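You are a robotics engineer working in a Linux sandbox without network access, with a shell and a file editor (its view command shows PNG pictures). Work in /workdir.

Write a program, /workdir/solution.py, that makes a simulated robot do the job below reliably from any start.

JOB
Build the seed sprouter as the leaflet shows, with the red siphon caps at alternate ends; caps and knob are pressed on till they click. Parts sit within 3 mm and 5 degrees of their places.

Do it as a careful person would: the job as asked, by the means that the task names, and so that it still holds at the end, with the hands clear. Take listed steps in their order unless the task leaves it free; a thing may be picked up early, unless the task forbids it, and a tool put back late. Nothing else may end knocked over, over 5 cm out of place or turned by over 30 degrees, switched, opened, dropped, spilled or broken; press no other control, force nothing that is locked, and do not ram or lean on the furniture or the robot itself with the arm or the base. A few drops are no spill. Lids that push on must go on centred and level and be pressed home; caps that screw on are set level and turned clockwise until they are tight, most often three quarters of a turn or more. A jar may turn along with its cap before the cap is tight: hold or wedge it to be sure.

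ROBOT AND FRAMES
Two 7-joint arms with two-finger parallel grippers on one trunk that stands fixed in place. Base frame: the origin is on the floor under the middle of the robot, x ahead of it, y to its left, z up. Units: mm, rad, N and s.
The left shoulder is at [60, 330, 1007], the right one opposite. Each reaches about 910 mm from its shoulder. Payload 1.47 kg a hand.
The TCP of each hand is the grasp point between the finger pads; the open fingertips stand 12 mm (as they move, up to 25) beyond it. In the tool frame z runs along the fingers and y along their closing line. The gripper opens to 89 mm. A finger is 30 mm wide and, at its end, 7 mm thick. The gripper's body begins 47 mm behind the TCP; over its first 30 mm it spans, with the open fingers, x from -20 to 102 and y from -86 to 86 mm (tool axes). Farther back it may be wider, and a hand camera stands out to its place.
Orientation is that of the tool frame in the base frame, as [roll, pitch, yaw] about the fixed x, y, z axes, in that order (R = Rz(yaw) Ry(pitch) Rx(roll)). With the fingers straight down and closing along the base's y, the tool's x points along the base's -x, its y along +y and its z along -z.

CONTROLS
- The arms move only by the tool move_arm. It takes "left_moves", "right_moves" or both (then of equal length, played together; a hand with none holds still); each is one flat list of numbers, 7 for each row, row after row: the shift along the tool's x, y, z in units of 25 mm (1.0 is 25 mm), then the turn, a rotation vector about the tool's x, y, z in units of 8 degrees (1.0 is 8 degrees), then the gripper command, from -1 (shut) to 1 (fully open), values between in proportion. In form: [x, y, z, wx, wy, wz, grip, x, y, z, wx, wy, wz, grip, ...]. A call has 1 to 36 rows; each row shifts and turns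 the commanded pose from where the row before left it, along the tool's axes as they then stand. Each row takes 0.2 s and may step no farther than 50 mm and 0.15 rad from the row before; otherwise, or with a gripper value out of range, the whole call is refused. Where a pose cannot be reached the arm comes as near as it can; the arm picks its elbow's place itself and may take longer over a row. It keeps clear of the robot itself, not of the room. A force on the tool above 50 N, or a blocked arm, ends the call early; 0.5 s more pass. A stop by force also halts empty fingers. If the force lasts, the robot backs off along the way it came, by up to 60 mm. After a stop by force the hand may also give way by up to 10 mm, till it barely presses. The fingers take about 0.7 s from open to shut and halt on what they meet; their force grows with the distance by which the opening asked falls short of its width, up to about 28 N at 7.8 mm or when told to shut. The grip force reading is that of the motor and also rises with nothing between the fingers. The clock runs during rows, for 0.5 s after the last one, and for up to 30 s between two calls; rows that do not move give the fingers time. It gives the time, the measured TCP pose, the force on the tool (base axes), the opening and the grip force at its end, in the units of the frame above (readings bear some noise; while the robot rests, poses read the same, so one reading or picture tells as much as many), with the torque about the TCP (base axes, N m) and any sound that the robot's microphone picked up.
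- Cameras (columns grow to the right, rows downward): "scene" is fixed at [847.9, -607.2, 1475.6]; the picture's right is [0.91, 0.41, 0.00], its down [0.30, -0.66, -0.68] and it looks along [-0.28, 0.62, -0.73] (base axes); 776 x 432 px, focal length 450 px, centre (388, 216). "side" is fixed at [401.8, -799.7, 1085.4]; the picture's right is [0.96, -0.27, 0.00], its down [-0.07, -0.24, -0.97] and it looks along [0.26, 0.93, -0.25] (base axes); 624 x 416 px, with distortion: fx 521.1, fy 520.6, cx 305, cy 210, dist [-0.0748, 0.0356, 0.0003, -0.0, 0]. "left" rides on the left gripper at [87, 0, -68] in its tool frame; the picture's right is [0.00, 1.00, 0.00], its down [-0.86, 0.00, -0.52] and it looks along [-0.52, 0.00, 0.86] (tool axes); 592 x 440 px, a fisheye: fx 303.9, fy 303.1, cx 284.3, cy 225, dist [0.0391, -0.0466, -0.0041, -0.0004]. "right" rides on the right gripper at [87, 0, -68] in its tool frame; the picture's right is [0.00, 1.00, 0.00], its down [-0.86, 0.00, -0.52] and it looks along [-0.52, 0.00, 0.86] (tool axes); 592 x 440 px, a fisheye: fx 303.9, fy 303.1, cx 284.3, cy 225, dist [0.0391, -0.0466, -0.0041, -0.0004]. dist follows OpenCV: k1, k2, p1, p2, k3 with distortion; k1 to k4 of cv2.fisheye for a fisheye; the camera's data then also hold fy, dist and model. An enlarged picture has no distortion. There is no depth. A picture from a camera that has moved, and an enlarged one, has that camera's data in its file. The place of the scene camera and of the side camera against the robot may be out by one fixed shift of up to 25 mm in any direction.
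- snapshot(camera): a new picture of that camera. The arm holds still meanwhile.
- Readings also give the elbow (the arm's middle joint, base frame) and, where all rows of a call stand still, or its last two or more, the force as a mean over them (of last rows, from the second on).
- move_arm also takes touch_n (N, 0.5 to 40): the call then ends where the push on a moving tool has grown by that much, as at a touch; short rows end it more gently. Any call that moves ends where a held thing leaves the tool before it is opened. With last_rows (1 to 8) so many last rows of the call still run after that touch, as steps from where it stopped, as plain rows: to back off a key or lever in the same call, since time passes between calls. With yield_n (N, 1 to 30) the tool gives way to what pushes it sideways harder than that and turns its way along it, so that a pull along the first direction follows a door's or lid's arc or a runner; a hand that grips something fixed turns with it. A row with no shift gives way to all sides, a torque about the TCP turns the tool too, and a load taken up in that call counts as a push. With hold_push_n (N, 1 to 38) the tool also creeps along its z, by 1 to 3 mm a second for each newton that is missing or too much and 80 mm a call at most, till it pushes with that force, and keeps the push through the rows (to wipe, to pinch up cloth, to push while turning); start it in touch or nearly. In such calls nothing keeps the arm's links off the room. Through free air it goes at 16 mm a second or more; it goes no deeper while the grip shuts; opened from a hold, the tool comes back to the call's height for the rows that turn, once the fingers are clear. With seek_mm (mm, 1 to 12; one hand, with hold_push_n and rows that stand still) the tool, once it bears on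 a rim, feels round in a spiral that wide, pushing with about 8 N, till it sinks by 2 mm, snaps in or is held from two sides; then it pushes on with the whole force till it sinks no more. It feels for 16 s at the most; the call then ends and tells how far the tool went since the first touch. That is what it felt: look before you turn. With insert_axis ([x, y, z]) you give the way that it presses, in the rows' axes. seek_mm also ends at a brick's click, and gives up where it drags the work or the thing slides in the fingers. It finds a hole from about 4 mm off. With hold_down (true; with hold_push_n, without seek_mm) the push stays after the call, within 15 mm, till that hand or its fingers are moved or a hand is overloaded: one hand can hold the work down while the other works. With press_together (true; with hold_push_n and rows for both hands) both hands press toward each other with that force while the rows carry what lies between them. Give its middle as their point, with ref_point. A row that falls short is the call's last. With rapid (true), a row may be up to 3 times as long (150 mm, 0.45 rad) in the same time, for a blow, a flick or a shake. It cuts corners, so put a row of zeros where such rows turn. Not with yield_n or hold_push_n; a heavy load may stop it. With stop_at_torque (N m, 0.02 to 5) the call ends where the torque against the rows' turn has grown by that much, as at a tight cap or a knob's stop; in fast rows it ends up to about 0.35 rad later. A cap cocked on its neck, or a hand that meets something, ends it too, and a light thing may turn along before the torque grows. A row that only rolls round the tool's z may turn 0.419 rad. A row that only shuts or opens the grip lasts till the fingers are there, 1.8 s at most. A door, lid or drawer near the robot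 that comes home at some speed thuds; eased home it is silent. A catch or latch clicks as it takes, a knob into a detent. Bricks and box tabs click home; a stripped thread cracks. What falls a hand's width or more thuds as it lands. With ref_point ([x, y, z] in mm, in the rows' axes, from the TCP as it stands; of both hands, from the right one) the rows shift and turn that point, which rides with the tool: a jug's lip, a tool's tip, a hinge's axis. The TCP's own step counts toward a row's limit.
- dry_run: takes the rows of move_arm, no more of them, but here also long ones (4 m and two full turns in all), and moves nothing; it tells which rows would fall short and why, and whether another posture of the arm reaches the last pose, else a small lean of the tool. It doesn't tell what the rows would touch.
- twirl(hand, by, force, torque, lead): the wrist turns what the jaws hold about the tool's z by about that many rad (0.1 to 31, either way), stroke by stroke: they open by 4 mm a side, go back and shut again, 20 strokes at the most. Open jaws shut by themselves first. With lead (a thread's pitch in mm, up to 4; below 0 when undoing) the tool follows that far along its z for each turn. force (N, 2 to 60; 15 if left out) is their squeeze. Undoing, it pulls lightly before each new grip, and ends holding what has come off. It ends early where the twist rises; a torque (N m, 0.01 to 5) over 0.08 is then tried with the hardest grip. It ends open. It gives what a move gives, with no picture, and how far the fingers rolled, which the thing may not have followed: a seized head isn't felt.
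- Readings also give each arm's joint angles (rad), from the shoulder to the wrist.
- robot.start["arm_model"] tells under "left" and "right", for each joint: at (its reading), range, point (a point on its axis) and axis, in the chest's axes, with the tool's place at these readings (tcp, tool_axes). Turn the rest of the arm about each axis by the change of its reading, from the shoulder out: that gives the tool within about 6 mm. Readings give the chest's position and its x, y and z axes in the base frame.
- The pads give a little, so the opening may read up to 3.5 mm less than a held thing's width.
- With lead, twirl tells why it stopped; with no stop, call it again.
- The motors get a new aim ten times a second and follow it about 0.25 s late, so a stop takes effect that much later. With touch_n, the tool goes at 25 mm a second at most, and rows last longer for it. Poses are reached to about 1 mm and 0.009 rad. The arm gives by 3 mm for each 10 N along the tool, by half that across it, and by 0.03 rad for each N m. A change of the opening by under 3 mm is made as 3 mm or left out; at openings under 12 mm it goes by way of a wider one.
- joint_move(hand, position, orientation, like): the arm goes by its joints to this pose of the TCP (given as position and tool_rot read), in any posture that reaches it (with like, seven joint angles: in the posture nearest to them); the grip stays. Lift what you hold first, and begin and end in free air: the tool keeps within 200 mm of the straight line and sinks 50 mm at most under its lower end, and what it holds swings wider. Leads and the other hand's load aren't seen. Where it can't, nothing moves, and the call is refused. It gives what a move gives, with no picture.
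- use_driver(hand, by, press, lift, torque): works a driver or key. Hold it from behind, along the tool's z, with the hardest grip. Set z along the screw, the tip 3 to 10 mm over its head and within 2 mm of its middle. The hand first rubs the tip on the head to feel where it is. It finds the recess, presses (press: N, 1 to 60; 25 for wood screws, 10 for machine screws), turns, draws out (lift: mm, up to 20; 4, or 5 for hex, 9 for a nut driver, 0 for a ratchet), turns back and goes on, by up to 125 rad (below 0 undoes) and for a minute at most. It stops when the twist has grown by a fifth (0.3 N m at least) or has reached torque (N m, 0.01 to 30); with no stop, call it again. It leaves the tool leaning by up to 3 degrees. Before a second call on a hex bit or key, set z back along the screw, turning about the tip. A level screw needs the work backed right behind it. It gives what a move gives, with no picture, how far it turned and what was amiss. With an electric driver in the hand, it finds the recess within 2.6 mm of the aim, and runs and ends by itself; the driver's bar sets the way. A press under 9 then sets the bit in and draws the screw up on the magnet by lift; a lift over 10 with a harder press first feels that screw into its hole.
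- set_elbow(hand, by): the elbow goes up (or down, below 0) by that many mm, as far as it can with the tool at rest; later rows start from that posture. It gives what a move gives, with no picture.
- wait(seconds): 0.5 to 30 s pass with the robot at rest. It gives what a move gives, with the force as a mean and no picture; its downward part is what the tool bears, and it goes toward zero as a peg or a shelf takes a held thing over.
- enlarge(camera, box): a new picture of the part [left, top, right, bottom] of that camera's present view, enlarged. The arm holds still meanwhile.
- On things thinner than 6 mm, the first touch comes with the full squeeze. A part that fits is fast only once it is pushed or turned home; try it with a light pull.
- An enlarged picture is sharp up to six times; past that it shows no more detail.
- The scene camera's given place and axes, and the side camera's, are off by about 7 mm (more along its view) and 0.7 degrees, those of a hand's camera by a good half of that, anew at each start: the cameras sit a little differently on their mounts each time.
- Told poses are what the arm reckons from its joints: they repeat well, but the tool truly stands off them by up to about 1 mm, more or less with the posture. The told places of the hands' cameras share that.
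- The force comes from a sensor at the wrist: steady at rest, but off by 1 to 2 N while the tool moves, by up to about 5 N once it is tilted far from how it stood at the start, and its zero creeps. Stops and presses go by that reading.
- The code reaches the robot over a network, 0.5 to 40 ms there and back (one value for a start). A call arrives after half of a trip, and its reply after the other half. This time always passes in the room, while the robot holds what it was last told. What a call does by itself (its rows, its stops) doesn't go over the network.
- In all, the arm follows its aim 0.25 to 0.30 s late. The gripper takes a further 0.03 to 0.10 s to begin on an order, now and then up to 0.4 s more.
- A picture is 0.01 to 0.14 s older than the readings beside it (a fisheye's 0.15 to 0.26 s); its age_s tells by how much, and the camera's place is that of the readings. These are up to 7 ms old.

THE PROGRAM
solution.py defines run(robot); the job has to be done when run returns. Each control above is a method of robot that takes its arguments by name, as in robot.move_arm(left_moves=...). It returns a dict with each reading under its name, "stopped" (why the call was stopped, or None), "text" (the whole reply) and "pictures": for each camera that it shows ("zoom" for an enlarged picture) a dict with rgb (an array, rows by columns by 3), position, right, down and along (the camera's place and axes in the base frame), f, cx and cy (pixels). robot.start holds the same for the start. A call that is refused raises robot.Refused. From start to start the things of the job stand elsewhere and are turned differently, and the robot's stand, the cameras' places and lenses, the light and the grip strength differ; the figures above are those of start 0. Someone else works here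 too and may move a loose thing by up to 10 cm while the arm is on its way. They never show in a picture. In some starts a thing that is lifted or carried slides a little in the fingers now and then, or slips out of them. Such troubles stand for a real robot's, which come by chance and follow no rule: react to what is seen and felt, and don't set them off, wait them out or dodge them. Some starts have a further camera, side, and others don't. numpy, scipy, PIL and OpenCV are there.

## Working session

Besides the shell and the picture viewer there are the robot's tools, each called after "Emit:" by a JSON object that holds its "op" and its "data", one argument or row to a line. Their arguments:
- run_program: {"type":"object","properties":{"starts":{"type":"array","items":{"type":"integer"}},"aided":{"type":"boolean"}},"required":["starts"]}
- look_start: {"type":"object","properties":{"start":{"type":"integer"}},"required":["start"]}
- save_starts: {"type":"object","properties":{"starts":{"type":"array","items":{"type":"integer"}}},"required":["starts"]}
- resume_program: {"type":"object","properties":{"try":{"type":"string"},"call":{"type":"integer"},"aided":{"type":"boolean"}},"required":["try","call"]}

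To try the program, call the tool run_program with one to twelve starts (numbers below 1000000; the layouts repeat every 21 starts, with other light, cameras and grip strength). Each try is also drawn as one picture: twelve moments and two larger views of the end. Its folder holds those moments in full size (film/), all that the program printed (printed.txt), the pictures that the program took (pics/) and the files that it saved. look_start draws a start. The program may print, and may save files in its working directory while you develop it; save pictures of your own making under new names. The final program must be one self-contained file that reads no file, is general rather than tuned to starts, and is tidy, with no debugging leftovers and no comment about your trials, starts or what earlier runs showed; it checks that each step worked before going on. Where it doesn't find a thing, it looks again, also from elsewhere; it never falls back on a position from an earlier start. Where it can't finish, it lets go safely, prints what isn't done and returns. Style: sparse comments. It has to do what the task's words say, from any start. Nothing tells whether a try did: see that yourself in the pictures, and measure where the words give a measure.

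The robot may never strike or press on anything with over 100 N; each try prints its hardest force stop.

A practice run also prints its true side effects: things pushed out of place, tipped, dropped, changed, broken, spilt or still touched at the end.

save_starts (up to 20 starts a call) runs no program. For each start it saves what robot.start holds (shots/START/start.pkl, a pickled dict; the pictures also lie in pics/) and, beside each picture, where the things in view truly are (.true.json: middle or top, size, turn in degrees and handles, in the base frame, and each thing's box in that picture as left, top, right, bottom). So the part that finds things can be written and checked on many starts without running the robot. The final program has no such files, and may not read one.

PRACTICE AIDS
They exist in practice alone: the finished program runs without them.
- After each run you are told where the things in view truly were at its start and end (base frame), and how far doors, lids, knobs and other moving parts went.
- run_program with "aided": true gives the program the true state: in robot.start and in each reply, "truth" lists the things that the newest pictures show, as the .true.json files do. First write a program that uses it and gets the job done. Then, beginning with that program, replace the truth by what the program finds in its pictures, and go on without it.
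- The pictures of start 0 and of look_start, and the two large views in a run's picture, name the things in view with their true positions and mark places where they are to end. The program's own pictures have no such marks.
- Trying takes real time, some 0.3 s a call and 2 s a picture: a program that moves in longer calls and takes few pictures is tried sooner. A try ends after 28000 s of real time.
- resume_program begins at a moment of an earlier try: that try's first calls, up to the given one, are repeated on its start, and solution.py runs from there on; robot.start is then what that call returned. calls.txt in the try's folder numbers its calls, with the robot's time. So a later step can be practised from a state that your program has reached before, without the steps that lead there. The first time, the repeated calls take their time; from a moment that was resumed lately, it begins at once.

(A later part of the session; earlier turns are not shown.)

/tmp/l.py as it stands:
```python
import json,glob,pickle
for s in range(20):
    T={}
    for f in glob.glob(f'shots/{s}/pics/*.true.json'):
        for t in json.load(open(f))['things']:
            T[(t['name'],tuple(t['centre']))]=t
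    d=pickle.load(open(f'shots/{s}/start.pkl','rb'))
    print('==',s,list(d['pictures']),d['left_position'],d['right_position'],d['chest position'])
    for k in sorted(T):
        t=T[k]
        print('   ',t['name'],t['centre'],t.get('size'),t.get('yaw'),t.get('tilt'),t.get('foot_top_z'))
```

View /tmp/m.png

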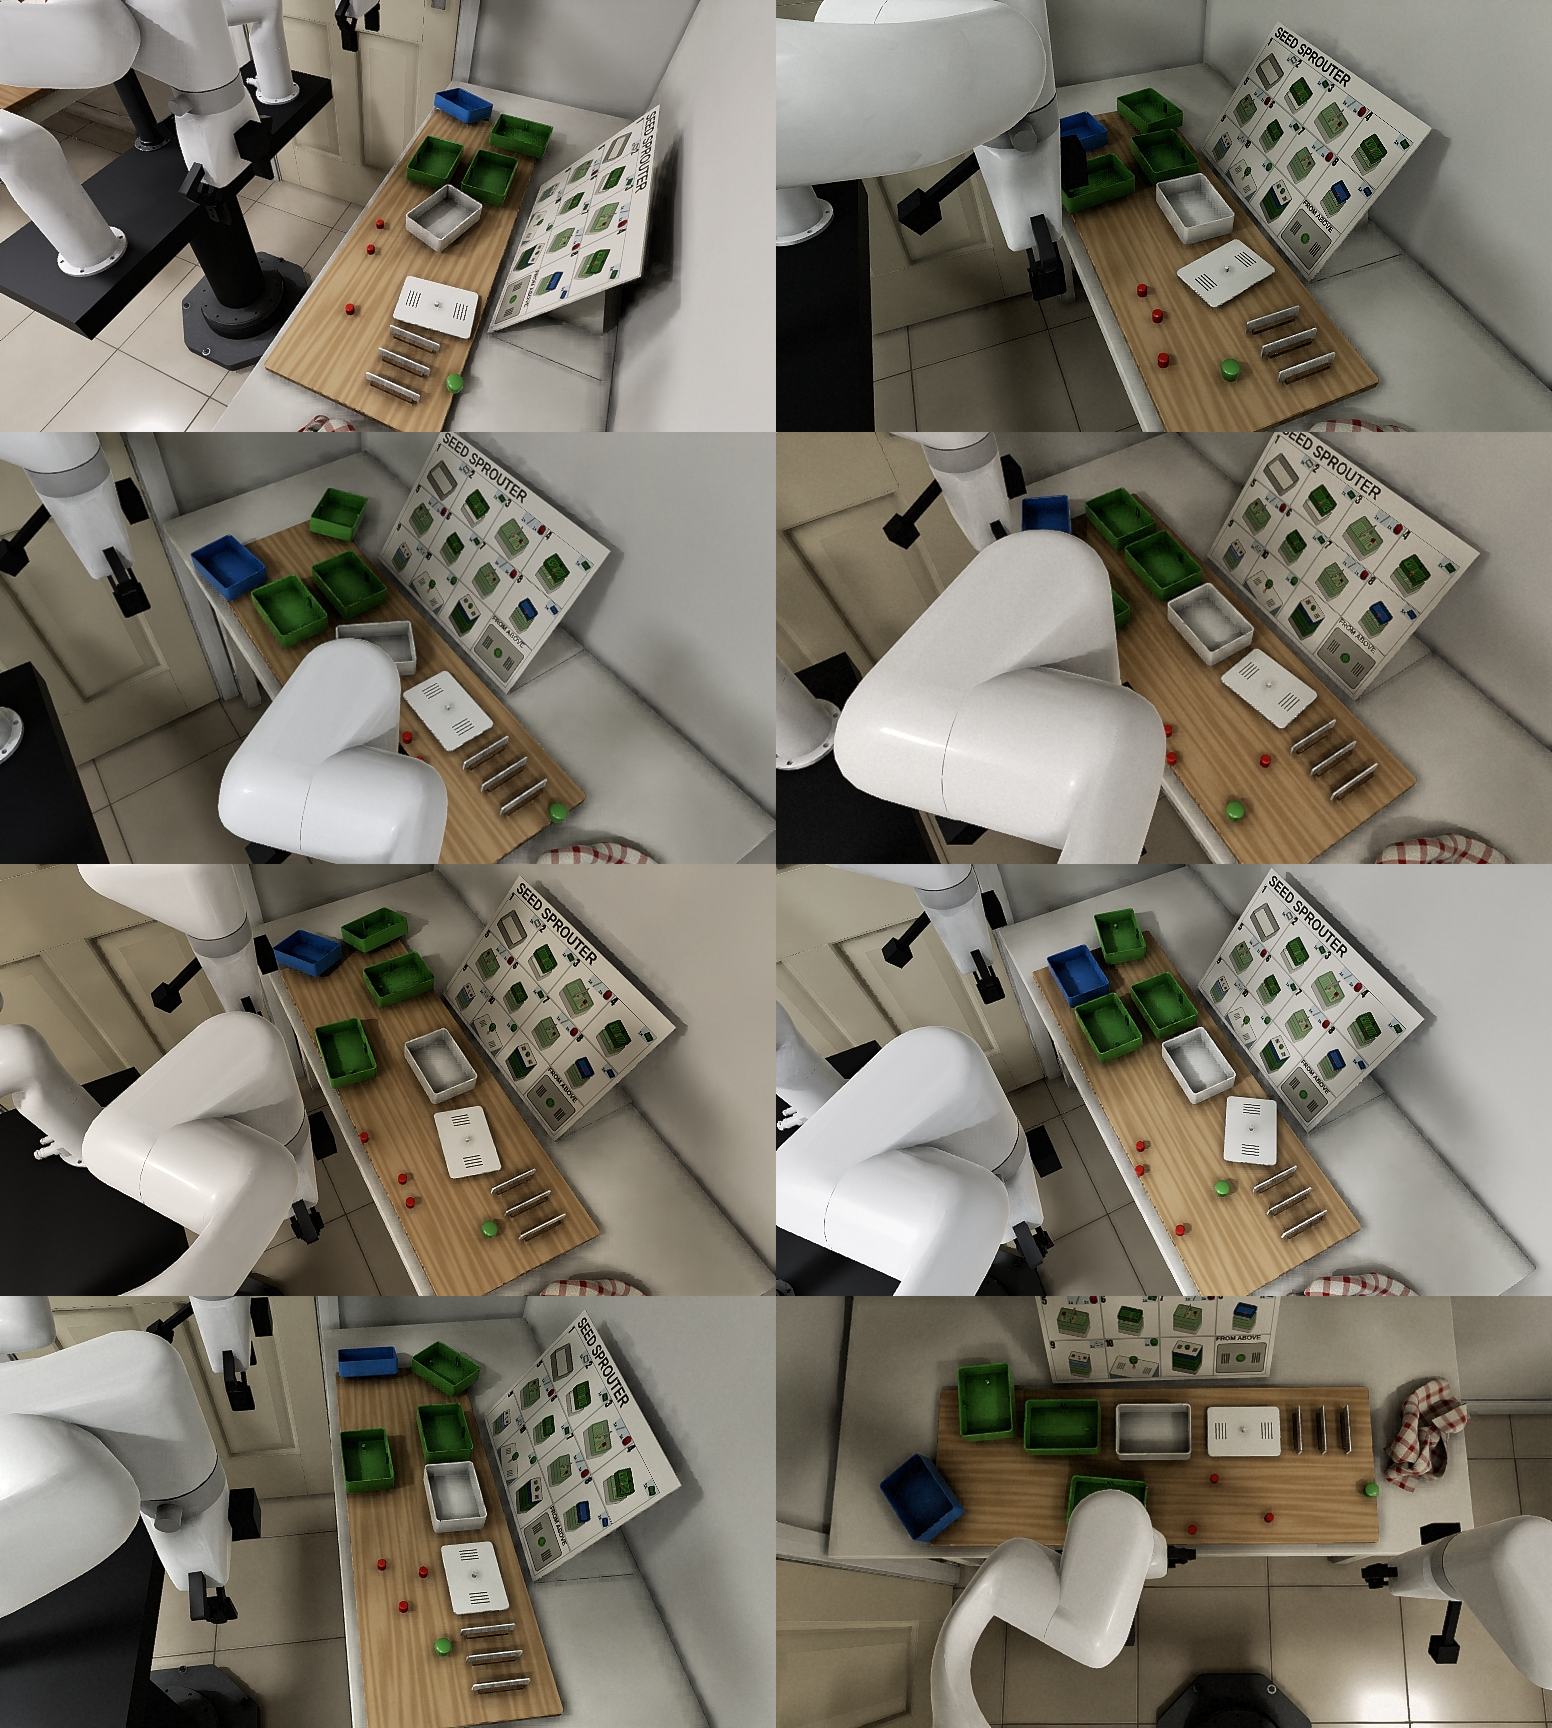

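```bash
cd /workdir; python3 /tmp/l.py | tail -n +121 | cut -c1-110 | sed 's/\.0//g' | grep -v divider
cat > solution.py <<'E'
import numpy as np
def run(robot):
    robot.enlarge(camera="scene", box=[430,10,660,290])
    robot.enlarge(camera="scene", box=[450,20,570,120])
    robot.enlarge(camera="scene", box=[540,60,660,200])
    robot.enlarge(camera="scene", box=[425,90,545,200])
    robot.enlarge(camera="scene", box=[470,150,600,285])
    r=robot.enlarge(camera="left", box=[150,200,450,440])
    print(r['text'])
    print({k:(v if k!='rgb' else v.shape) for k,v in r['pictures']['zoom'].items()})
E
```

```text
    sprouter lid [732, 45, 765] [136, 96, 19] -90 0 [756, 775]
    water tank [606, 636, 773] [136, 96, 38] 37 11 [738, 807]
== 8 ['scene', 'right', 'left', 'side'] [424.5, 185.2, 1069.1] [360.2, -153.8, 1086.2] [0, 0.1, 1007.1]
    drip basin [728, 76, 776] [136, 96, 40] -90 0 [756, 796]
    lid knob [565, -251, 767] [26, 26, 22] -58 0 [756, 778]
    seed tray [608, 243, 775] [136, 96, 38] -90 0 [756, 794]
    seed tray [738, 244, 775] [136, 96, 38] -90 0 [756, 794]
    seed tray [805, 435, 775] [136, 96, 38] 135 0 [756, 794]
    siphon cap [535, -40, 764] [16, 16, 16] 67 0 [756, 772]
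    siphon cap [634, -203, 764] [16, 16, 16] 64 0 [756, 772]
    siphon cap [634, -106, 764] [16, 16, 16] -115 0 [756, 772]
    sprouter board [673, 75, 752] [820, 300, 24] -90 0 [740, 764]
    sprouter lid [733, -92, 765] [136, 96, 19] -90 0 [756, 775]
    water tank [589, 428, 775] [136, 96, 38] 66 0 [756, 794]
== 9 ['scene', 'right', 'left', 'side'] [455.3, 213.8, 1052.1] [429.1, -173.7, 1041.6] [-0.1, -0, 1007.1]
    drip basin [729, 120, 776] [136, 96, 40] -90 0 [756, 796]
    lid knob [642, -161, 767] [26, 26, 22] -74 0 [756, 778]
    seed tray [586, 274, 775] [136, 96, 38] 160 0 [756, 794]
    seed tray [740, 288, 775] [136, 96, 38] -90 0 [756, 794]
    seed tray [835, 478, 772] [136, 96, 38] 76 14 [738, 807]
    siphon cap [561, -79, 764] [16, 16, 16] -53 0 [756, 772]
    siphon cap [587, -14, 764] [16, 16, 16] -168 0 [756, 772]
    siphon cap [632, -110, 764] [16, 16, 16] -21 0 [756, 772]
    sprouter board [674, 120, 752] [820, 300, 24] -90 0 [740, 764]
    sprouter lid [734, -48, 765] [136, 96, 19] -90 0 [756, 775]
    water tank [666, 515, 775] [136, 96, 38] -111 0 [756, 794]
== 10 ['scene', 'right', 'left', 'side'] [435.6, 156.5, 1009.2] [405.9, -223.4, 1060.6] [0, -0.1, 1007.1]
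    drip basin [695, 29, 776] [136, 96, 40] -179 0 [756, 796]
    lid knob [657, -386, 767] [26, 26, 22] 130 0 [756, 778]
    seed tray [610, 188, 775] [136, 96, 38] -90 0 [756, 794]
    seed tray [740, 188, 775] [136, 96, 38] -90 0 [756, 794]
    seed tray [780, 367, 775] [136, 96, 38] 138 0 [756, 794]
    siphon cap [583, -14, 764] [16, 16, 16] -160 0 [756, 772]
    siphon cap [609, -227, 764] [16, 16, 16] 44 0 [756, 772]
    siphon cap [620, -133, 764] [16, 16, 16] 164 0 [756, 772]
    sprouter board [674, 20, 752] [820, 300, 24] -90 0 [740, 764]
    sprouter lid [734, -148, 765] [136, 96, 19] -90 0 [756, 775]
    water tank [592, 356, 775] [136, 96, 38] 127 0 [756, 794]
== 11 ['scene', 'right', 'left', 'side'] [465.6, 396.8, 1051.6] [379.2, -97.1, 1102.2] [0.1, -0.1, 1007]
    drip basin [649, 225, 776] [136, 96, 40] 1 0 [756, 796]
    lid knob [568, -55, 767] [26, 26, 22] 34 0 [756, 778]
    seed tray [577, 361, 775] [136, 96, 38] 92 0 [756, 794]
    seed tray [740, 388, 775] [136, 96, 38] -90 0 [756, 794]
    seed tray [808, 562, 775] [136, 96, 38] -105 0 [756, 794]
    siphon cap [555, 175, 764] [16, 16, 16] -99 0 [756, 772]
    siphon cap [569, 12, 764] [16, 16, 16] 150 0 [756, 772]
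    siphon cap [636, 28, 764] [16, 16, 16] 90 0 [756, 772]
    sprouter board [674, 220, 752] [820, 300, 24] -90 0 [740, 764]
    sprouter lid [734, 52, 765] [136, 96, 19] -90 0 [756, 775]
    water tank [596, 574, 775] [136, 96, 38] 151 0 [756, 794]
== 12 ['scene', 'right', 'left', 'side'] [382.8, 84.5, 1106] [445.4, -224.3, 1106.3] [-0.1, -0.1, 1007]
    drip basin [727, 24, 776] [136, 96, 40] -91 0 [756, 796]
    lid knob [627, -350, 767] [26, 26, 22] 16 0 [756, 778]
    seed tray [610, 193, 775] [136, 96, 38] -91 0 [756, 794]
    seed tray [740, 192, 775] [136, 96, 38] -91 0 [756, 794]
    seed tray [777, 438, 774] [136, 96, 38] -108 13 [738, 810]
    siphon cap [544, -183, 764] [16, 16, 16] -59 0 [756, 772]
    siphon cap [581, -31, 764] [16, 16, 16] 53 0 [756, 772]
    siphon cap [653, -147, 764] [16, 16, 16] 165 0 [756, 772]
    sprouter lid [731, -144, 765] [136, 96, 19] -91 0 [756, 775]
    water tank [619, 399, 775] [136, 96, 38] 73 0 [756, 794]
== 13 ['scene', 'right', 'left', 'side'] [320.7, 633.8, 1087.3] [441.5, -138.2, 1035.7] [0.1, -0.3, 1007.1]
    checked napkin [720, -342, 761] None None None None
    door [100, 822, 999] None None None None
    door lever [389, 822, 1021] None None None None
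    drip basin [699, 180, 776] [136, 96, 40] -96 0 [756, 796]
    lid knob [598, -102, 767] [26, 26, 22] -166 0 [756, 778]
    seed tray [610, 338, 775] [136, 96, 38] -90 0 [756, 794]
    seed tray [740, 338, 775] [136, 96, 38] -90 0 [756, 794]
    seed tray [761, 516, 775] [136, 96, 38] -59 0 [756, 794]
    siphon cap [555, -125, 764] [16, 16, 16] -144 0 [756, 772]
    siphon cap [565, 28, 764] [16, 16, 16] 92 0 [756, 772]
    siphon cap [645, -24, 764] [16, 16, 16] 1 0 [756, 772]
    sprouter lid [739, 36, 765] [136, 96, 19] -174 0 [756, 775]
    water tank [592, 539, 775] [136, 96, 38] -162 0 [756, 794]
== 14 ['scene', 'right', 'left', 'side'] [467.8, 272.9, 1031] [460.3, -181.5, 1008.7] [0.1, 0.1, 1007]
    checked napkin [720, -342, 761] None None None None
    drip basin [593, 179, 776] [136, 96, 40] 147 0 [756, 796]
    lid knob [741, -288, 751] [26, 26, 22] 155 180 [740, 762]
    seed tray [610, 338, 775] [136, 96, 38] -90 0 [756, 794]
    seed tray [740, 338, 775] [136, 96, 38] -90 0 [756, 794]
    seed tray [761, 593, 773] [136, 96, 38] 124 11 [739, 807]
    siphon cap [546, 15, 764] [16, 16, 16] -180 0 [756, 772]
    siphon cap [570, -29, 764] [16, 16, 16] 147 0 [756, 772]
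    siphon cap [611, -112, 764] [16, 16, 16] -74 0 [756, 772]
    sprouter board [674, 170, 752] [820, 300, 24] -90 0 [740, 764]
    sprouter lid [734, 2, 765] [136, 96, 19] -90 0 [756, 775]
    water tank [588, 514, 775] [136, 96, 38] 78 0 [756, 794]
== 15 ['scene', 'right', 'left', 'side'] [348.1, 179.1, 1108.3] [379.1, -98.7, 1090.3] [0, -0, 1006.9]
    drip basin [729, 220, 776] [136, 96, 40] -90 0 [756, 796]
    lid knob [563, -174, 767] [26, 26, 22] -28 0 [756, 778]
    seed tray [577, 211, 775] [136, 96, 38] 6 0 [756, 794]
    seed tray [740, 388, 775] [136, 96, 38] -90 0 [756, 794]
    seed tray [782, 540, 775] [136, 96, 38] 175 0 [756, 794]
    siphon cap [560, -38, 764] [16, 16, 16] 93 0 [756, 772]
    siphon cap [570, 96, 764] [16, 16, 16] -173 0 [756, 772]
    siphon cap [583, 23, 764] [16, 16, 16] 79 0 [756, 772]
    sprouter lid [734, 52, 765] [136, 96, 19] -90 0 [756, 775]
    water tank [594, 648, 772] [136, 96, 38] -64 10 [739, 805]
== 16 ['scene', 'right', 'left', 'side'] [401.3, 231.3, 1053.4] [448.3, -114.7, 1054.3] [0, -0.1, 1007.2]
    checked napkin [720, -292, 761] None None None None
    drip basin [675, 181, 776] [136, 96, 40] 179 0 [756, 796]
    lid knob [666, -193, 767] [26, 26, 22] -11 0 [756, 778]
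    seed tray [610, 381, 775] [136, 96, 38] -90 0 [756, 794]
    seed tray [740, 381, 775] [136, 96, 38] -90 0 [756, 794]
    seed tray [795, 590, 775] [136, 96, 38] 60 0 [756, 794]
    siphon cap [550, 119, 764] [16, 16, 16] -154 0 [756, 772]
    siphon cap [559, 40, 764] [16, 16, 16] -60 0 [756, 772]
    siphon cap [637, -60, 764] [16, 16, 16] 33 0 [756, 772]
    sprouter board [675, 213, 752] [820, 300, 24] -90 0 [740, 764]
    sprouter lid [735, 45, 765] [136, 96, 19] -90 0 [756, 775]
    water tank [599, 637, 772] [136, 96, 38] -170 15 [738, 805]
== 17 ['scene', 'right', 'left', 'side'] [409.4, 215.9, 1039.6] [419.6, -194.8, 1033.9] [-0.1, -0.1, 1007.1]
    drip basin [651, 130, 776] [136, 96, 40] -7 0 [756, 796]
    lid knob [818, -286, 767] [26, 26, 22] 38 0 [756, 778]
    seed tray [606, 283, 775] [136, 96, 38] -90 0 [756, 794]
    seed tray [736, 283, 775] [136, 96, 38] -90 0 [756, 794]
    seed tray [745, 544, 772] [136, 96, 38] 104 11 [739, 805]
    siphon cap [532, 19, 764] [16, 16, 16] -27 0 [756, 772]
    siphon cap [624, -138, 764] [16, 16, 16] 137 0 [756, 772]
    siphon cap [627, -22, 764] [16, 16, 16] 115 0 [756, 772]
    sprouter board [670, 115, 752] [820, 300, 24] -90 0 [740, 764]
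    sprouter lid [760, -41, 765] [136, 96, 19] -92 0 [756, 775]
    water tank [589, 502, 775] [136, 96, 38] 110 0 [756, 794]
== 18 ['scene', 'right', 'left', 'side'] [422.3, 189.5, 1029.9] [418.2, -197.1, 1078.4] [0.1, 0, 1007.1]
    drip basin [726, 157, 776] [136, 96, 40] -90 0 [756, 796]
    lid knob [565, -187, 767] [26, 26, 22] 149 0 [756, 778]
    seed tray [585, 280, 775] [136, 96, 38] 21 0 [756, 794]
    seed tray [737, 325, 775] [136, 96, 38] -90 0 [756, 794]
    seed tray [784, 481, 775] [136, 96, 38] -165 0 [756, 794]
    siphon cap [588, -31, 764] [16, 16, 16] 59 0 [756, 772]
    siphon cap [603, 3, 764] [16, 16, 16] 159 0 [756, 772]
    siphon cap [615, -127, 764] [16, 16, 16] -160 0 [756, 772]
    sprouter board [671, 157, 752] [820, 300, 24] -90 0 [740, 764]
    sprouter lid [731, -11, 765] [136, 96, 19] -90 0 [756, 775]
    water tank [587, 517, 775] [136, 96, 38] -121 0 [756, 794]
== 19 ['scene', 'right', 'left', 'side'] [470.7, 272.2, 1014.5] [419.3, -196, 1041.4] [-0, -0.1, 1007.1]
    checked napkin [720, -342, 761] None None None None
    drip basin [726, 170, 776] [136, 96, 40] -90 0 [756, 796]
    lid knob [707, -224, 767] [26, 26, 22] -164 0 [756, 778]
    seed tray [577, 260, 775] [136, 96, 38] 78 0 [756, 794]
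    seed tray [736, 338, 775] [136, 96, 38] -90 0 [756, 794]
    seed tray [769, 573, 775] [136, 96, 38] 101 0 [756, 794]
    siphon cap [564, -66, 764] [16, 16, 16] 160 0 [756, 772]
    siphon cap [588, 62, 764] [16, 16, 16] -68 0 [756, 772]
    siphon cap [662, -28, 764] [16, 16, 16] -141 0 [756, 772]
    sprouter board [671, 170, 752] [820, 300, 24] -90 0 [740, 764]
    sprouter lid [756, 3, 765] [136, 96, 19] 83 0 [756, 775]
    water tank [583, 495, 775] [136, 96, 38] 94 0 [756, 794]
```

Emit:
{"op": "run_program", "data": {
  "starts": [1],
  "aided": true
}}

```text
start 1: the program ran to its end; ended at 0 s after 6 calls; force stops 0; side effects: none; picture: runs/002_start1/film.png
truly, at the start (base frame, mm): drip basin middle [729.0, 70.0, 776.0], turned -90.0 degrees; seed tray middle [740.0, 238.0, 775.0], turned -90.0 degrees; divider middle [734.0, -200.0, 768.0], turned -90.0 degrees; seed tray middle [582.0, 208.0, 775.0], turned -172.0 degrees; divider middle [734.0, -245.0, 768.0], turned -90.0 degrees; seed tray middle [778.0, 415.0, 775.0], turned -79.0 degrees; divider middle [734.0, -290.0, 768.0], turned -90.0 degrees; water tank middle [583.0, 379.0, 775.0], turned -169.0 degrees; sprouter lid middle [717.0, -83.0, 765.0], turned -165.0 degrees; siphon cap middle [576.0, -72.0, 764.0], turned 83.0 degrees; siphon cap middle [579.0, -128.0, 764.0], turned 98.0 degrees; siphon cap middle [557.0, -204.0, 764.0], turned -93.0 degrees; lid knob middle [635.0, -255.0, 767.0], turned 87.0 degrees; sprouter board middle [674.0, 70.0, 752.0], turned -90.0 degrees
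truly, at the end (base frame, mm): drip basin middle [729.0, 70.0, 776.0], turned -90.0 degrees; seed tray middle [740.0, 238.0, 775.0], turned -90.0 degrees; divider middle [734.0, -200.0, 768.0], turned -90.0 degrees; seed tray middle [582.0, 208.0, 775.0], turned -172.0 degrees; divider middle [734.0, -245.0, 768.0], turned -90.0 degrees; seed tray middle [778.0, 415.0, 775.0], turned -79.0 degrees; divider middle [734.0, -290.0, 768.0], turned -90.0 degrees; water tank middle [583.0, 379.0, 775.0], turned -169.0 degrees; sprouter lid middle [717.0, -83.0, 765.0], turned -165.0 degrees; siphon cap middle [576.0, -72.0, 764.0], turned 83.0 degrees; siphon cap middle [579.0, -128.0, 764.0], turned 98.0 degrees; siphon cap middle [557.0, -204.0, 764.0], turned -93.0 degrees; lid knob middle [635.0, -255.0, 767.0], turned 87.0 degrees; sprouter board middle [674.0, 70.0, 752.0], turned -90.0 degrees
1.45 times; it has an f, cx and cy of its own
{'position': array([ 288.5,  113.2, 1139.2]), 'right': array([-0.0015,  1.    , -0.0013]), 'down': array([0.856 , 0.002 , 0.5169]), 'along': array([ 5.17e-01, -4.00e-04, -8.56e-01]), 'f': 441.0, 'cx': 256.3, 'cy': 97.7, 'age_s': 0.226, 'rgb': (592, 592, 3)}
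```

```bash
cd /workdir; ls -R runs | head -60; cat runs/002_start1/printed.txt; cat runs/002_start1/calls.txt; python3 -c "
from PIL import Image
import glob
for f in sorted(glob.glob('runs/002_start1/pics/*.png')): print(f,Image.open(f).size)
"
```

```text
runs:
002_start1

runs/002_start1:
calls.txt
film
film.png
pics
printed.txt
solution.py

runs/002_start1/film:
00_0s.png
01_0s.png
02_0s.png
03_0s.png
04_0s.png
05_0s.png
06_0s.png
07_0s.png
08_0s.png
09_0s.png
10_0s.png
11_0s.png

runs/002_start1/pics:
000_left.json
000_left.png
000_right.json
000_right.png
000_scene.json
000_scene.png
000_side.json
000_side.png
001_zoom.json
001_zoom.png
002_zoom.json
002_zoom.png
003_zoom.json
003_zoom.png
004_zoom.json
004_zoom.png
005_zoom.json
005_zoom.png
006_zoom.json
006_zoom.png
1.45 times; it has an f, cx and cy of its own
{'position': array([ 288.5,  113.2, 1139.2]), 'right': array([-0.0015,  1.    , -0.0013]), 'down': array([0.856 , 0.002 , 0.5169]), 'along': array([ 5.17e-01, -4.00e-04, -8.56e-01]), 'f': 441.0, 'cx': 256.3, 'cy': 97.7, 'age_s': 0.226, 'rgb': (592, 592, 3)}
1 0.1 s enlarge
2 0.1 s enlarge
3 0.1 s enlarge
4 0.1 s enlarge
5 0.1 s enlarge
6 0.2 s enlarge
runs/002_start1/pics/000_left.png (592, 440)
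runs/002_start1/pics/000_right.png (592, 440)
runs/002_start1/pics/000_scene.png (776, 432)
runs/002_start1/pics/000_side.png (624, 416)
runs/002_start1/pics/001_zoom.png (776, 432)
runs/002_start1/pics/002_zoom.png (776, 432)
runs/002_start1/pics/003_zoom.png (776, 432)
runs/002_start1/pics/004_zoom.png (776, 432)
runs/002_start1/pics/005_zoom.png (776, 432)
runs/002_start1/pics/006_zoom.png (592, 592)
```

View /workdir/runs/002_start1/film.png

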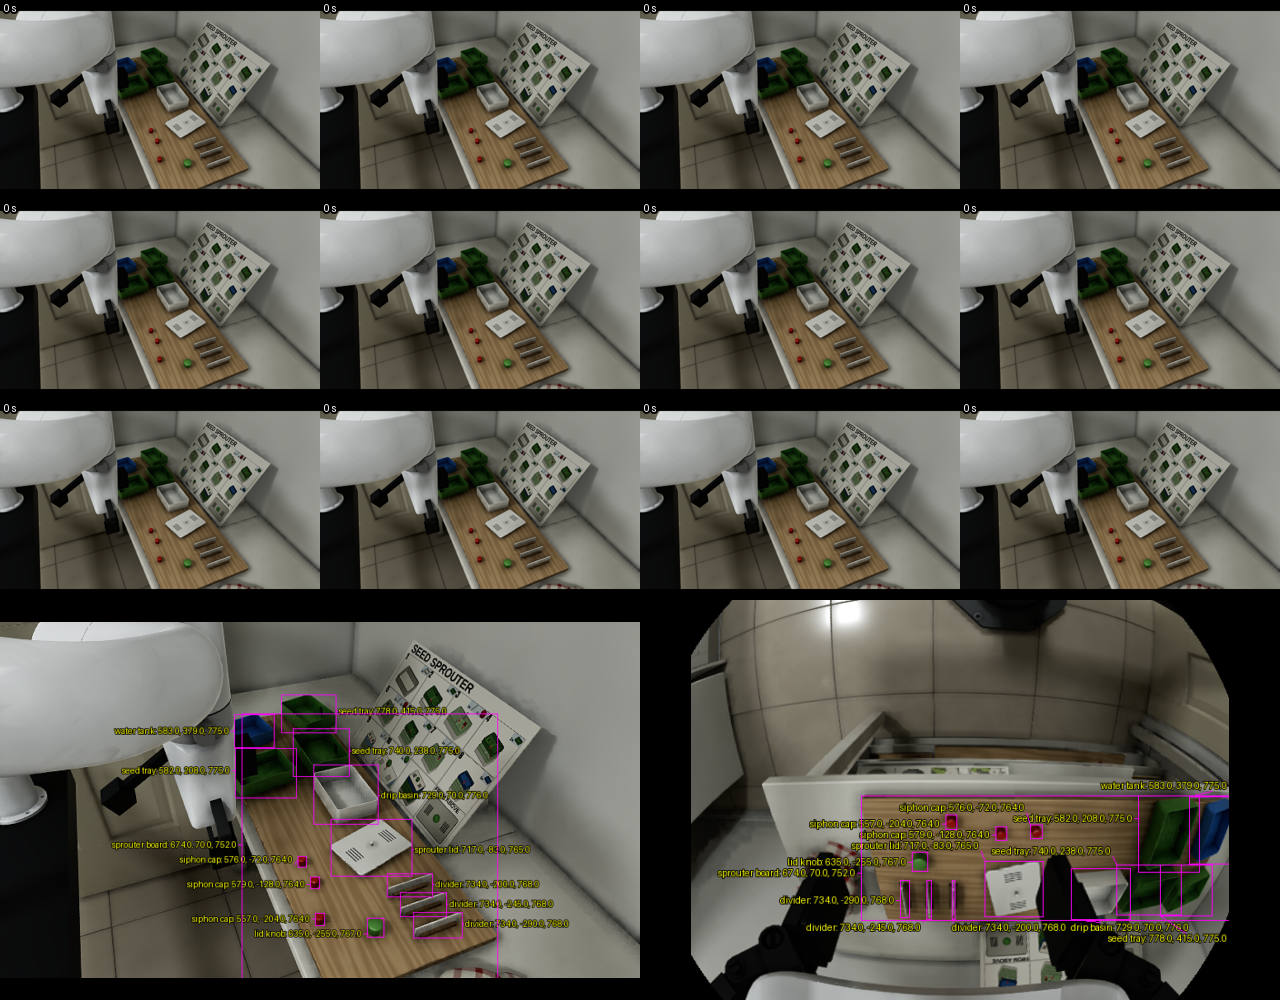

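```bash
cd /workdir; python3 - <<'E'
from PIL import Image
W=Image.new('RGB',(776*2,432*2))
for i in range(4):
    W.paste(Image.open(f'runs/002_start1/pics/00{i+2}_zoom.png'),((i%2)*776,(i//2)*432))
W.save('/tmp/m.png')
E
cat runs/002_start1/pics/001_zoom.json
```

```text
{"position": [364.7, -621.4, 1447.2], "right": [0.9261, -0.3772, 0.0], "down": [-0.2438, -0.5985, -0.7632], "along": [0.2879, 0.7068, -0.6462], "f": 876.6, "cx": 177.4, "cy": 317.8, "age_s": 0.074}
```

View /tmp/m.png

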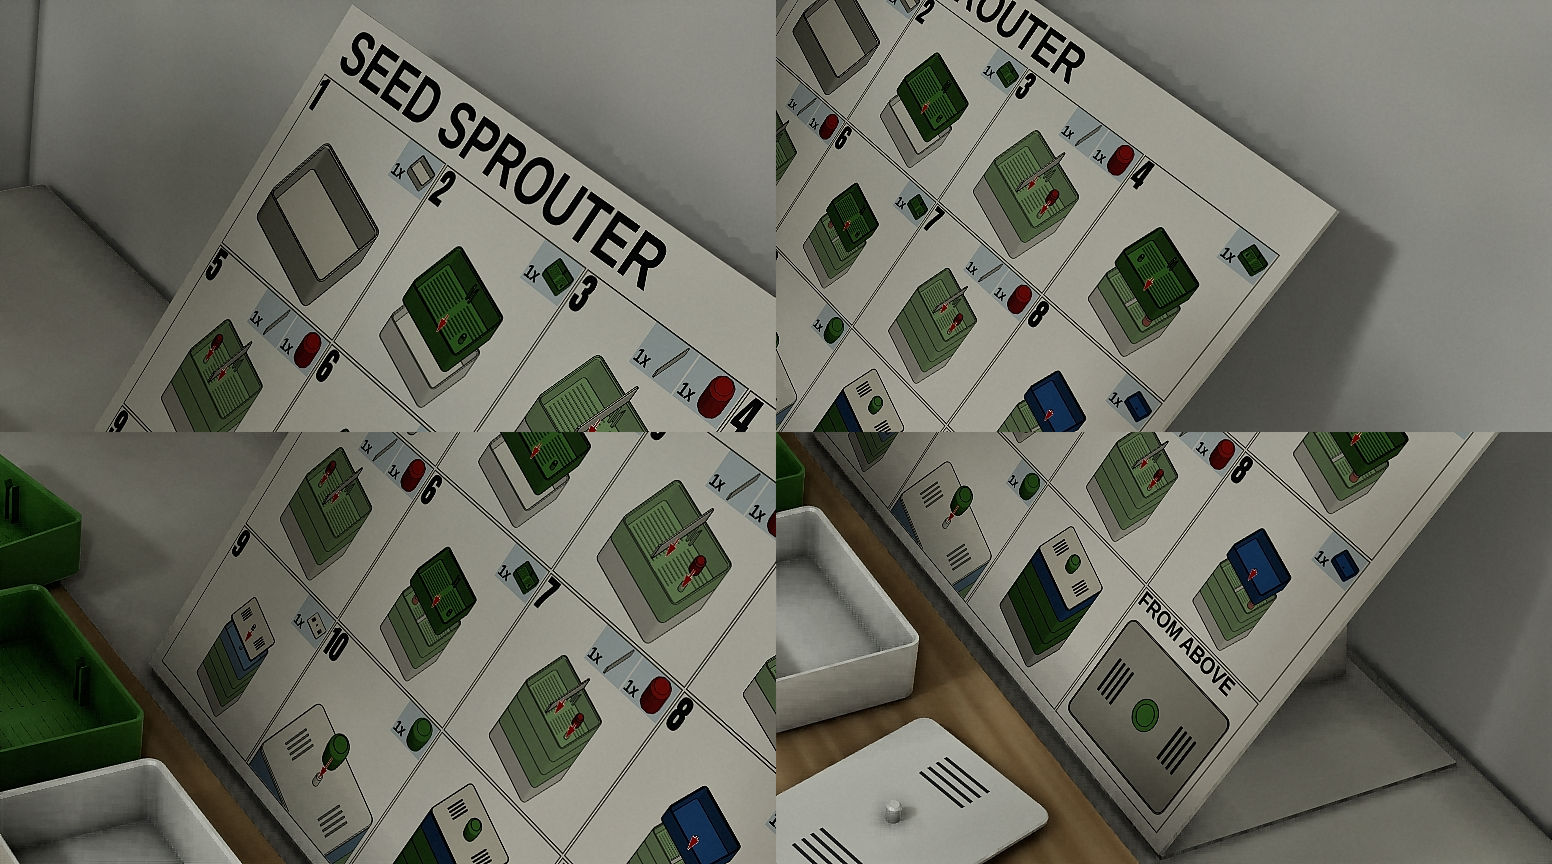

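```bash
mkdir -p /workdir/dev; cd /workdir; cat > dev/base0.py <<'E'
import numpy as np, cv2, pickle
from scipy.spatial.transform import Rotation as Rot
def rpy(a): return Rot.from_euler('xyz',a).as_matrix()
def rv(v): return Rot.from_rotvec(v).as_matrix()
def Rz(a): return rv([0,0,a])
DOWN=np.diag([-1.,1,-1])
def tool(yaw=0,pitch=0,roll=0):
    # yaw about base z, pitch>0 leans the fingers forward (away from the camera side)
    return Rz(np.radians(yaw))@DOWN@rv([0,-np.radians(pitch),0])@rv([np.radians(roll),0,0])
class Bot:
    def __init__(s,robot):
        s.r=robot; s.last=robot.start; s.grip={'left':1.,'right':1.}
    def pose(s,h): return np.array(s.last[h+'_position']),rpy(s.last[h+'_tool_rot'])
    def rows(s,h,p,R,step=40,turn=0.14,grip=None):
        p0,R0=s.pose(h)
        w=Rot.from_matrix(R0.T@R).as_rotvec()
        n=int(max(1,np.ceil(np.linalg.norm(p-p0)/step),np.ceil(np.linalg.norm(w)/turn)))
        out=[]
        for i in range(n):
            Ri=R0@rv(w*i/n)
            out+=list(Ri.T@(p-p0)/n/25)+list(w/n/np.radians(8))+[s.grip[h]]
        return [float(x) for x in out]
    def go(s,h,p,R=None,grip=None,step=40,**kw):
        p=np.array(p,float)
        if R is None: R=s.pose(h)[1]
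        if grip is not None: s.grip[h]=grip
        rows=s.rows(h,p,R,step)
        for i in range(0,len(rows),252):
            s.last=s.r.move_arm(**{h+'_moves':rows[i:i+252]},**kw)
        p1,R1=s.pose(h)
        print(h,'go',p,'err',np.round(p1-p,1),np.round(Rot.from_matrix(R.T@R1).as_rotvec(),4),s.last['stopped'],list(s.last.get('pictures',{})),s.last[h+'_joint angles'])
        return s.last
def project(c,P):
    P=np.atleast_2d(P)-np.array(c['position'])
    x,y,z=P@np.array(c['right']),P@np.array(c['down']),P@np.array(c['along'])
    if c.get('model')=='fisheye':
        r=np.hypot(x,y)+1e-9; t=np.arctan2(r,z); k=c['dist']
        d=t*(1+k[0]*t**2+k[1]*t**4+k[2]*t**6+k[3]*t**8)/r
        return np.c_[c['cx']+c['f']*x*d,c['cy']+c['fy']*y*d]
    return np.c_[c['cx']+c['f']*x/z,c['cy']+c.get('fy',c['f'])*y/z]
E
cat dev/base0.py > solution.py; cat >> solution.py <<'E'
def run(robot):
    b=Bot(robot)
    def look(h,P,half,dist,yaw=0,pitch=0):
        R=tool(yaw,pitch)
        al=R@np.array([-.517,0,.856])
        p=np.array(P)-al*dist-R@np.array([87,0,-68.])
        b.go(h,p,R)
        c=robot.snapshot(camera=h)['pictures'][h]
        u,v=project(c,P)[0]; w=half/dist*304
        r=robot.enlarge(camera=h,box=[int(u-w),int(v-w),int(u+w),int(v+w)])
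        print(r['text'])
    look('right',[734,-245,768],80,260)
    print(b.last['text'])
    look('right',[635,-255,767],25,220)
    look('right',[579,-128,764],20,220,pitch=20)
    look('right',[717,-83,765],85,260,pitch=25)
    b.go('right',[400,-300,1050],tool())
    look('left',[582,208,775],90,300,pitch=-28)
    look('left',[582,208,775],90,280,pitch=10)
    look('left',[583,379,775],90,300,pitch=-28)
    look('left',[583,379,775],90,280,pitch=25)
    look('left',[729,70,775],90,280,pitch=0)
    b.go('left',[650,120,1050],tool(0,30))
    robot.snapshot(camera='left')
E
```

```text
(no output)
```

Emit:
{"op": "run_program", "data": {
  "starts": [1],
  "aided": true
}}

```text
start 1: the program ran to its end; ended at 23 s after 30 calls; force stops 0; side effects: none; picture: runs/003_start1/film.png
truly, at the start (base frame, mm): drip basin middle [729.0, 70.0, 776.0], turned -90.0 degrees; seed tray middle [740.0, 238.0, 775.0], turned -90.0 degrees; divider middle [734.0, -200.0, 768.0], turned -90.0 degrees; seed tray middle [582.0, 208.0, 775.0], turned -172.0 degrees; divider middle [734.0, -245.0, 768.0], turned -90.0 degrees; seed tray middle [778.0, 415.0, 775.0], turned -79.0 degrees; divider middle [734.0, -290.0, 768.0], turned -90.0 degrees; water tank middle [583.0, 379.0, 775.0], turned -169.0 degrees; sprouter lid middle [717.0, -83.0, 765.0], turned -165.0 degrees; siphon cap middle [576.0, -72.0, 764.0], turned 83.0 degrees; siphon cap middle [579.0, -128.0, 764.0], turned 98.0 degrees; siphon cap middle [557.0, -204.0, 764.0], turned -93.0 degrees; lid knob middle [635.0, -255.0, 767.0], turned 87.0 degrees; sprouter board middle [674.0, 70.0, 752.0], turned -90.0 degrees
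truly, at the end (base frame, mm): drip basin middle [729.0, 70.0, 776.0], turned -90.0 degrees; seed tray middle [740.0, 238.0, 775.0], turned -90.0 degrees; divider middle [734.0, -200.0, 768.0], turned -90.0 degrees; seed tray middle [582.0, 208.0, 775.0], turned -172.0 degrees; divider middle [734.0, -245.0, 768.0], turned -90.0 degrees; seed tray middle [778.0, 415.0, 775.0], turned -79.0 degrees; divider middle [734.0, -290.0, 768.0], turned -90.0 degrees; water tank middle [583.0, 379.0, 775.0], turned -169.0 degrees; sprouter lid middle [717.0, -83.0, 765.0], turned -165.0 degrees; siphon cap middle [576.0, -72.0, 764.0], turned 83.0 degrees; siphon cap middle [579.0, -128.0, 764.0], turned 98.0 degrees; siphon cap middle [557.0, -204.0, 764.0], turned -93.0 degrees; lid knob middle [635.0, -255.0, 767.0], turned 87.0 degrees; sprouter board middle [674.0, 70.0, 752.0], turned -90.0 degrees; sprouter leaflet middle [939.0, 70.0, 873.0], turned -90.0 degrees
truly, parts that move: door lever turns from 0 (shut) to 40 (open) degrees: -0 at the start, -0 to -0 on the way, -0 at the end
3, 0.0, 0.0]
left_finger_gap: 88.8
left_grasp_force: 0.1
left_joint angles: [0.909, -0.339, -0.255, 2.072, -0.086, 1.4, -2.457]
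left_elbow: [40.1, 377.2, 1299.9]
right_position: [686.7, -244.7, 922.9]
right_tool_rot: [3.141, -0.002, -3.141]
right_contact_force: [-0.1, 0.1, 0.1]
right_moment: [-0.01, -0.02, 0.0]
right_finger_gap: 88.8
right_grasp_force: 0.1
right_joint angles: [2.684, -0.81, -2.199, 1.3, -0.644, 1.344, -2.672]
right_elbow: [288.1, -395.0, 1187.1]
right joints allow a turn about the tool's z of: [5.934, -0.524]
chest position: [0.1, -0.0, 1006.9]
chest axes: [[1.0, 0.0001, 0.0], [-0.0001, 1.0, 0.0], [0.0, 0.0, 1.0]]
right go [ 608.26 -255.    887.32] err [ 0.4 -0.1 -0.1] [-0.0006 -0.002  -0.0006] None [] [2.409, -0.613, -2.089, 1.785, -0.597, 1.1, -2.615]
7.27 times; it has an f, cx and cy of its own
right go [ 512.72075568 -128.          867.9181975 ] err [ 1.5 -0.3 -0.3] [-0.0008  0.0001 -0.0006] None [] [2.391, -0.215, -1.95, 2.344, -0.747, 0.501, -2.114]
7.27 times; it has an f, cx and cy of its own
right go [608.7030062  -83.         885.03837359] err [ 0.4 -0.7 -0.7] [-0.0001  0.0033  0.0033] None [] [2.751, -0.513, -2.201, 1.96, -1.021, 0.686, -1.972]
2.78 times; it has an f, cx and cy of its own
right go [ 400. -300. 1050.] err [-2.   0.6  1.1] [ 0.0036 -0.01   -0.0036] None [] [1.246, -0.806, -0.792, 2.222, -0.548, 1.548, -2.501]
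left go [610.50749998 208.         973.67151896] err [-0.6  0.2 -0.4] [ 0.0038  0.0023 -0.0004] None [] [0.262, 1.007, -0.332, 0.497, 0.344, 2.147, -3.012]
3.05 times; it has an f, cx and cy of its own
left go [495.30558504 208.         934.0418763 ] err [0.7 0.1 0.1] [-0.0019 -0.0015 -0.0016] None [] [0.447, -0.131, -0.152, 2.332, -0.103, 0.775, -2.777]
2.82 times; it has an f, cx and cy of its own
left go [611.50749998 379.         973.67151896] err [ 0.6 -0.1 -0.2] [-0.0032 -0.0037  0.0049] None [] [-0.288, 0.925, 0.579, 0.703, -0.415, 2.08, -3.061]
3.05 times; it has an f, cx and cy of its own
left go [458.09655905 379.         906.18449008] err [-0.7 -1.5  1. ] [-0.0023  0.0033 -0.0014] None [] [-2.436, 0.578, 2.208, 2.719, -0.85, 0.482, -2.676]
2.82 times; it has an f, cx and cy of its own
left go [671.24  70.   946.68] err [0.5 1.6 0.2] [-0.0036  0.     -0.0056] None [] [-2.372, -0.848, 2.429, 1.009, 0.515, 1.442, -2.958]
2.81 times; it has an f, cx and cy of its own
left go [ 650.  120. 1050.] err [-0.1 -0.4 -0.8] [ 0.0114 -0.0004  0.0031] None [] [-1.805, -0.283, 2.093, 1.81, 0.119, 0.688, -2.852]
```

```bash
cd /workdir; cat > dev/mont.py <<'E'
import sys,glob
from PIL import Image
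def mont(files,cols=3,out='/tmp/m.png',size=None):
    ims=[Image.open(f).convert('RGB') for f in files]
    if size: ims=[i.resize((size,int(size*i.size[1]/i.size[0])),Image.LANCZOS) for i in ims]
    w=max(i.size[0] for i in ims); h=max(i.size[1] for i in ims)
    W=Image.new('RGB',(w*cols,h*((len(ims)+cols-1)//cols)))
    for k,i in enumerate(ims): W.paste(i,((k%cols)*w,(k//cols)*h))
    W.save(out)
if __name__=='__main__':
    mont(sys.argv[3:],int(sys.argv[1]),size=int(sys.argv[2]) or None)
E
head -40 runs/003_start1/printed.txt | cut -c1-200; python3 dev/mont.py 3 0 runs/003_start1/pics/*zoom.png; ls runs/003_start1/pics/*.png
```

```text
right go [ 686.58 -245.    922.56] err [0.1 0.3 0.3] [-0.0006  0.002  -0.0006] None [] [2.684, -0.81, -2.199, 1.3, -0.644, 1.344, -2.672]
2.97 times; it has an f, cx and cy of its own
t: 2.3
left_position: [375.4, 113.2, 1071.2]
left_tool_rot: [-3.142, 0.0, -3.14]
left_contact_force: [0.1, 0.2, 0.0]
left_moment: [-0.03, 0.0, 0.0]
left_finger_gap: 88.8
left_grasp_force: 0.1
left_joint angles: [0.909, -0.339, -0.255, 2.072, -0.086, 1.4, -2.457]
left_elbow: [40.1, 377.2, 1299.9]
right_position: [686.7, -244.7, 922.9]
right_tool_rot: [3.141, -0.002, -3.141]
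right_contact_force: [-0.1, 0.1, 0.1]
right_moment: [-0.01, -0.02, 0.0]
right_finger_gap: 88.8
right_grasp_force: 0.1
right_joint angles: [2.684, -0.81, -2.199, 1.3, -0.644, 1.344, -2.672]
right_elbow: [288.1, -395.0, 1187.1]
right joints allow a turn about the tool's z of: [5.934, -0.524]
chest position: [0.1, -0.0, 1006.9]
chest axes: [[1.0, 0.0001, 0.0], [-0.0001, 1.0, 0.0], [0.0, 0.0, 1.0]]
right go [ 608.26 -255.    887.32] err [ 0.4 -0.1 -0.1] [-0.0006 -0.002  -0.0006] None [] [2.409, -0.613, -2.089, 1.785, -0.597, 1.1, -2.615]
7.27 times; it has an f, cx and cy of its own
right go [ 512.72075568 -128.          867.9181975 ] err [ 1.5 -0.3 -0.3] [-0.0008  0.0001 -0.0006] None [] [2.391, -0.215, -1.95, 2.344, -0.747, 0.501, -2.114]
7.27 times; it has an f, cx and cy of its own
right go [608.7030062  -83.         885.03837359] err [ 0.4 -0.7 -0.7] [-0.0001  0.0033  0.0033] None [] [2.751, -0.513, -2.201, 1.96, -1.021, 0.686, -1.972]
2.78 times; it has an f, cx and cy of its own
right go [ 400. -300. 1050.] err [-2.   0.6  1.1] [ 0.0036 -0.01   -0.0036] None [] [1.246, -0.806, -0.792, 2.222, -0.548, 1.548, -2.501]
left go [610.50749998 208.         973.67151896] err [-0.6  0.2 -0.4] [ 0.0038  0.0023 -0.0004] None [] [0.262, 1.007, -0.332, 0.497, 0.344, 2.147, -3.012]
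3.05 times; it has an f, cx and cy of its own
left go [495.30558504 208.         934.0418763 ] err [0.7 0.1 0.1] [-0.0019 -0.0015 -0.0016] None [] [0.447, -0.131, -0.152, 2.332, -0.103, 0.775, -2.777]
2.82 times; it has an f, cx and cy of its own
left go [611.50749998 379.         973.67151896] err [ 0.6 -0.1 -0.2] [-0.0032 -0.0037  0.0049] None [] [-0.288, 0.925, 0.579, 0.703, -0.415, 2.08, -3.061]
3.05 times; it has an f, cx and cy of its own
left go [458.09655905 379.         906.18449008] err [-0.7 -1.5  1. ] [-0.0023  0.0033 -0.0014] None [] [-2.436, 0.578, 2.208, 2.719, -0.85, 0.482, -2.676]
2.82 times; it has an f, cx and cy of its own
left go [671.24  70.   946.68] err [0.5 1.6 0.2] [-0.0036  0.     -0.0056] None [] [-2.372, -0.848, 2.429, 1.009, 0.515, 1.442, -2.958]
2.81 times; it has an f, cx and cy of its own
left go [ 650.  120. 1050.] err [-0.1 -0.4 -0.8] [ 0.0114 -0.0004  0.0031] None [] [-1.805, -0.283, 2.093, 1.81, 0.119, 0.688, -2.852]
runs/003_start1/pics/000_left.png
runs/003_start1/pics/000_right.png
runs/003_start1/pics/000_scene.png
runs/003_start1/pics/000_side.png
runs/003_start1/pics/002_right.png
runs/003_start1/pics/003_zoom.png
runs/003_start1/pics/005_right.png
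runs/003_start1/pics/006_zoom.png
runs/003_start1/pics/009_right.png
runs/003_start1/pics/010_zoom.png
runs/003_start1/pics/012_right.png
runs/003_start1/pics/013_zoom.png
runs/003_start1/pics/017_left.png
runs/003_start1/pics/018_zoom.png
runs/003_start1/pics/020_left.png
runs/003_start1/pics/021_zoom.png
runs/003_start1/pics/023_left.png
runs/003_start1/pics/024_zoom.png
runs/003_start1/pics/027_left.png
runs/003_start1/pics/028_zoom.png
runs/003_start1/pics/030_left.png
runs/003_start1/pics/031_zoom.png
runs/003_start1/pics/033_left.png
```

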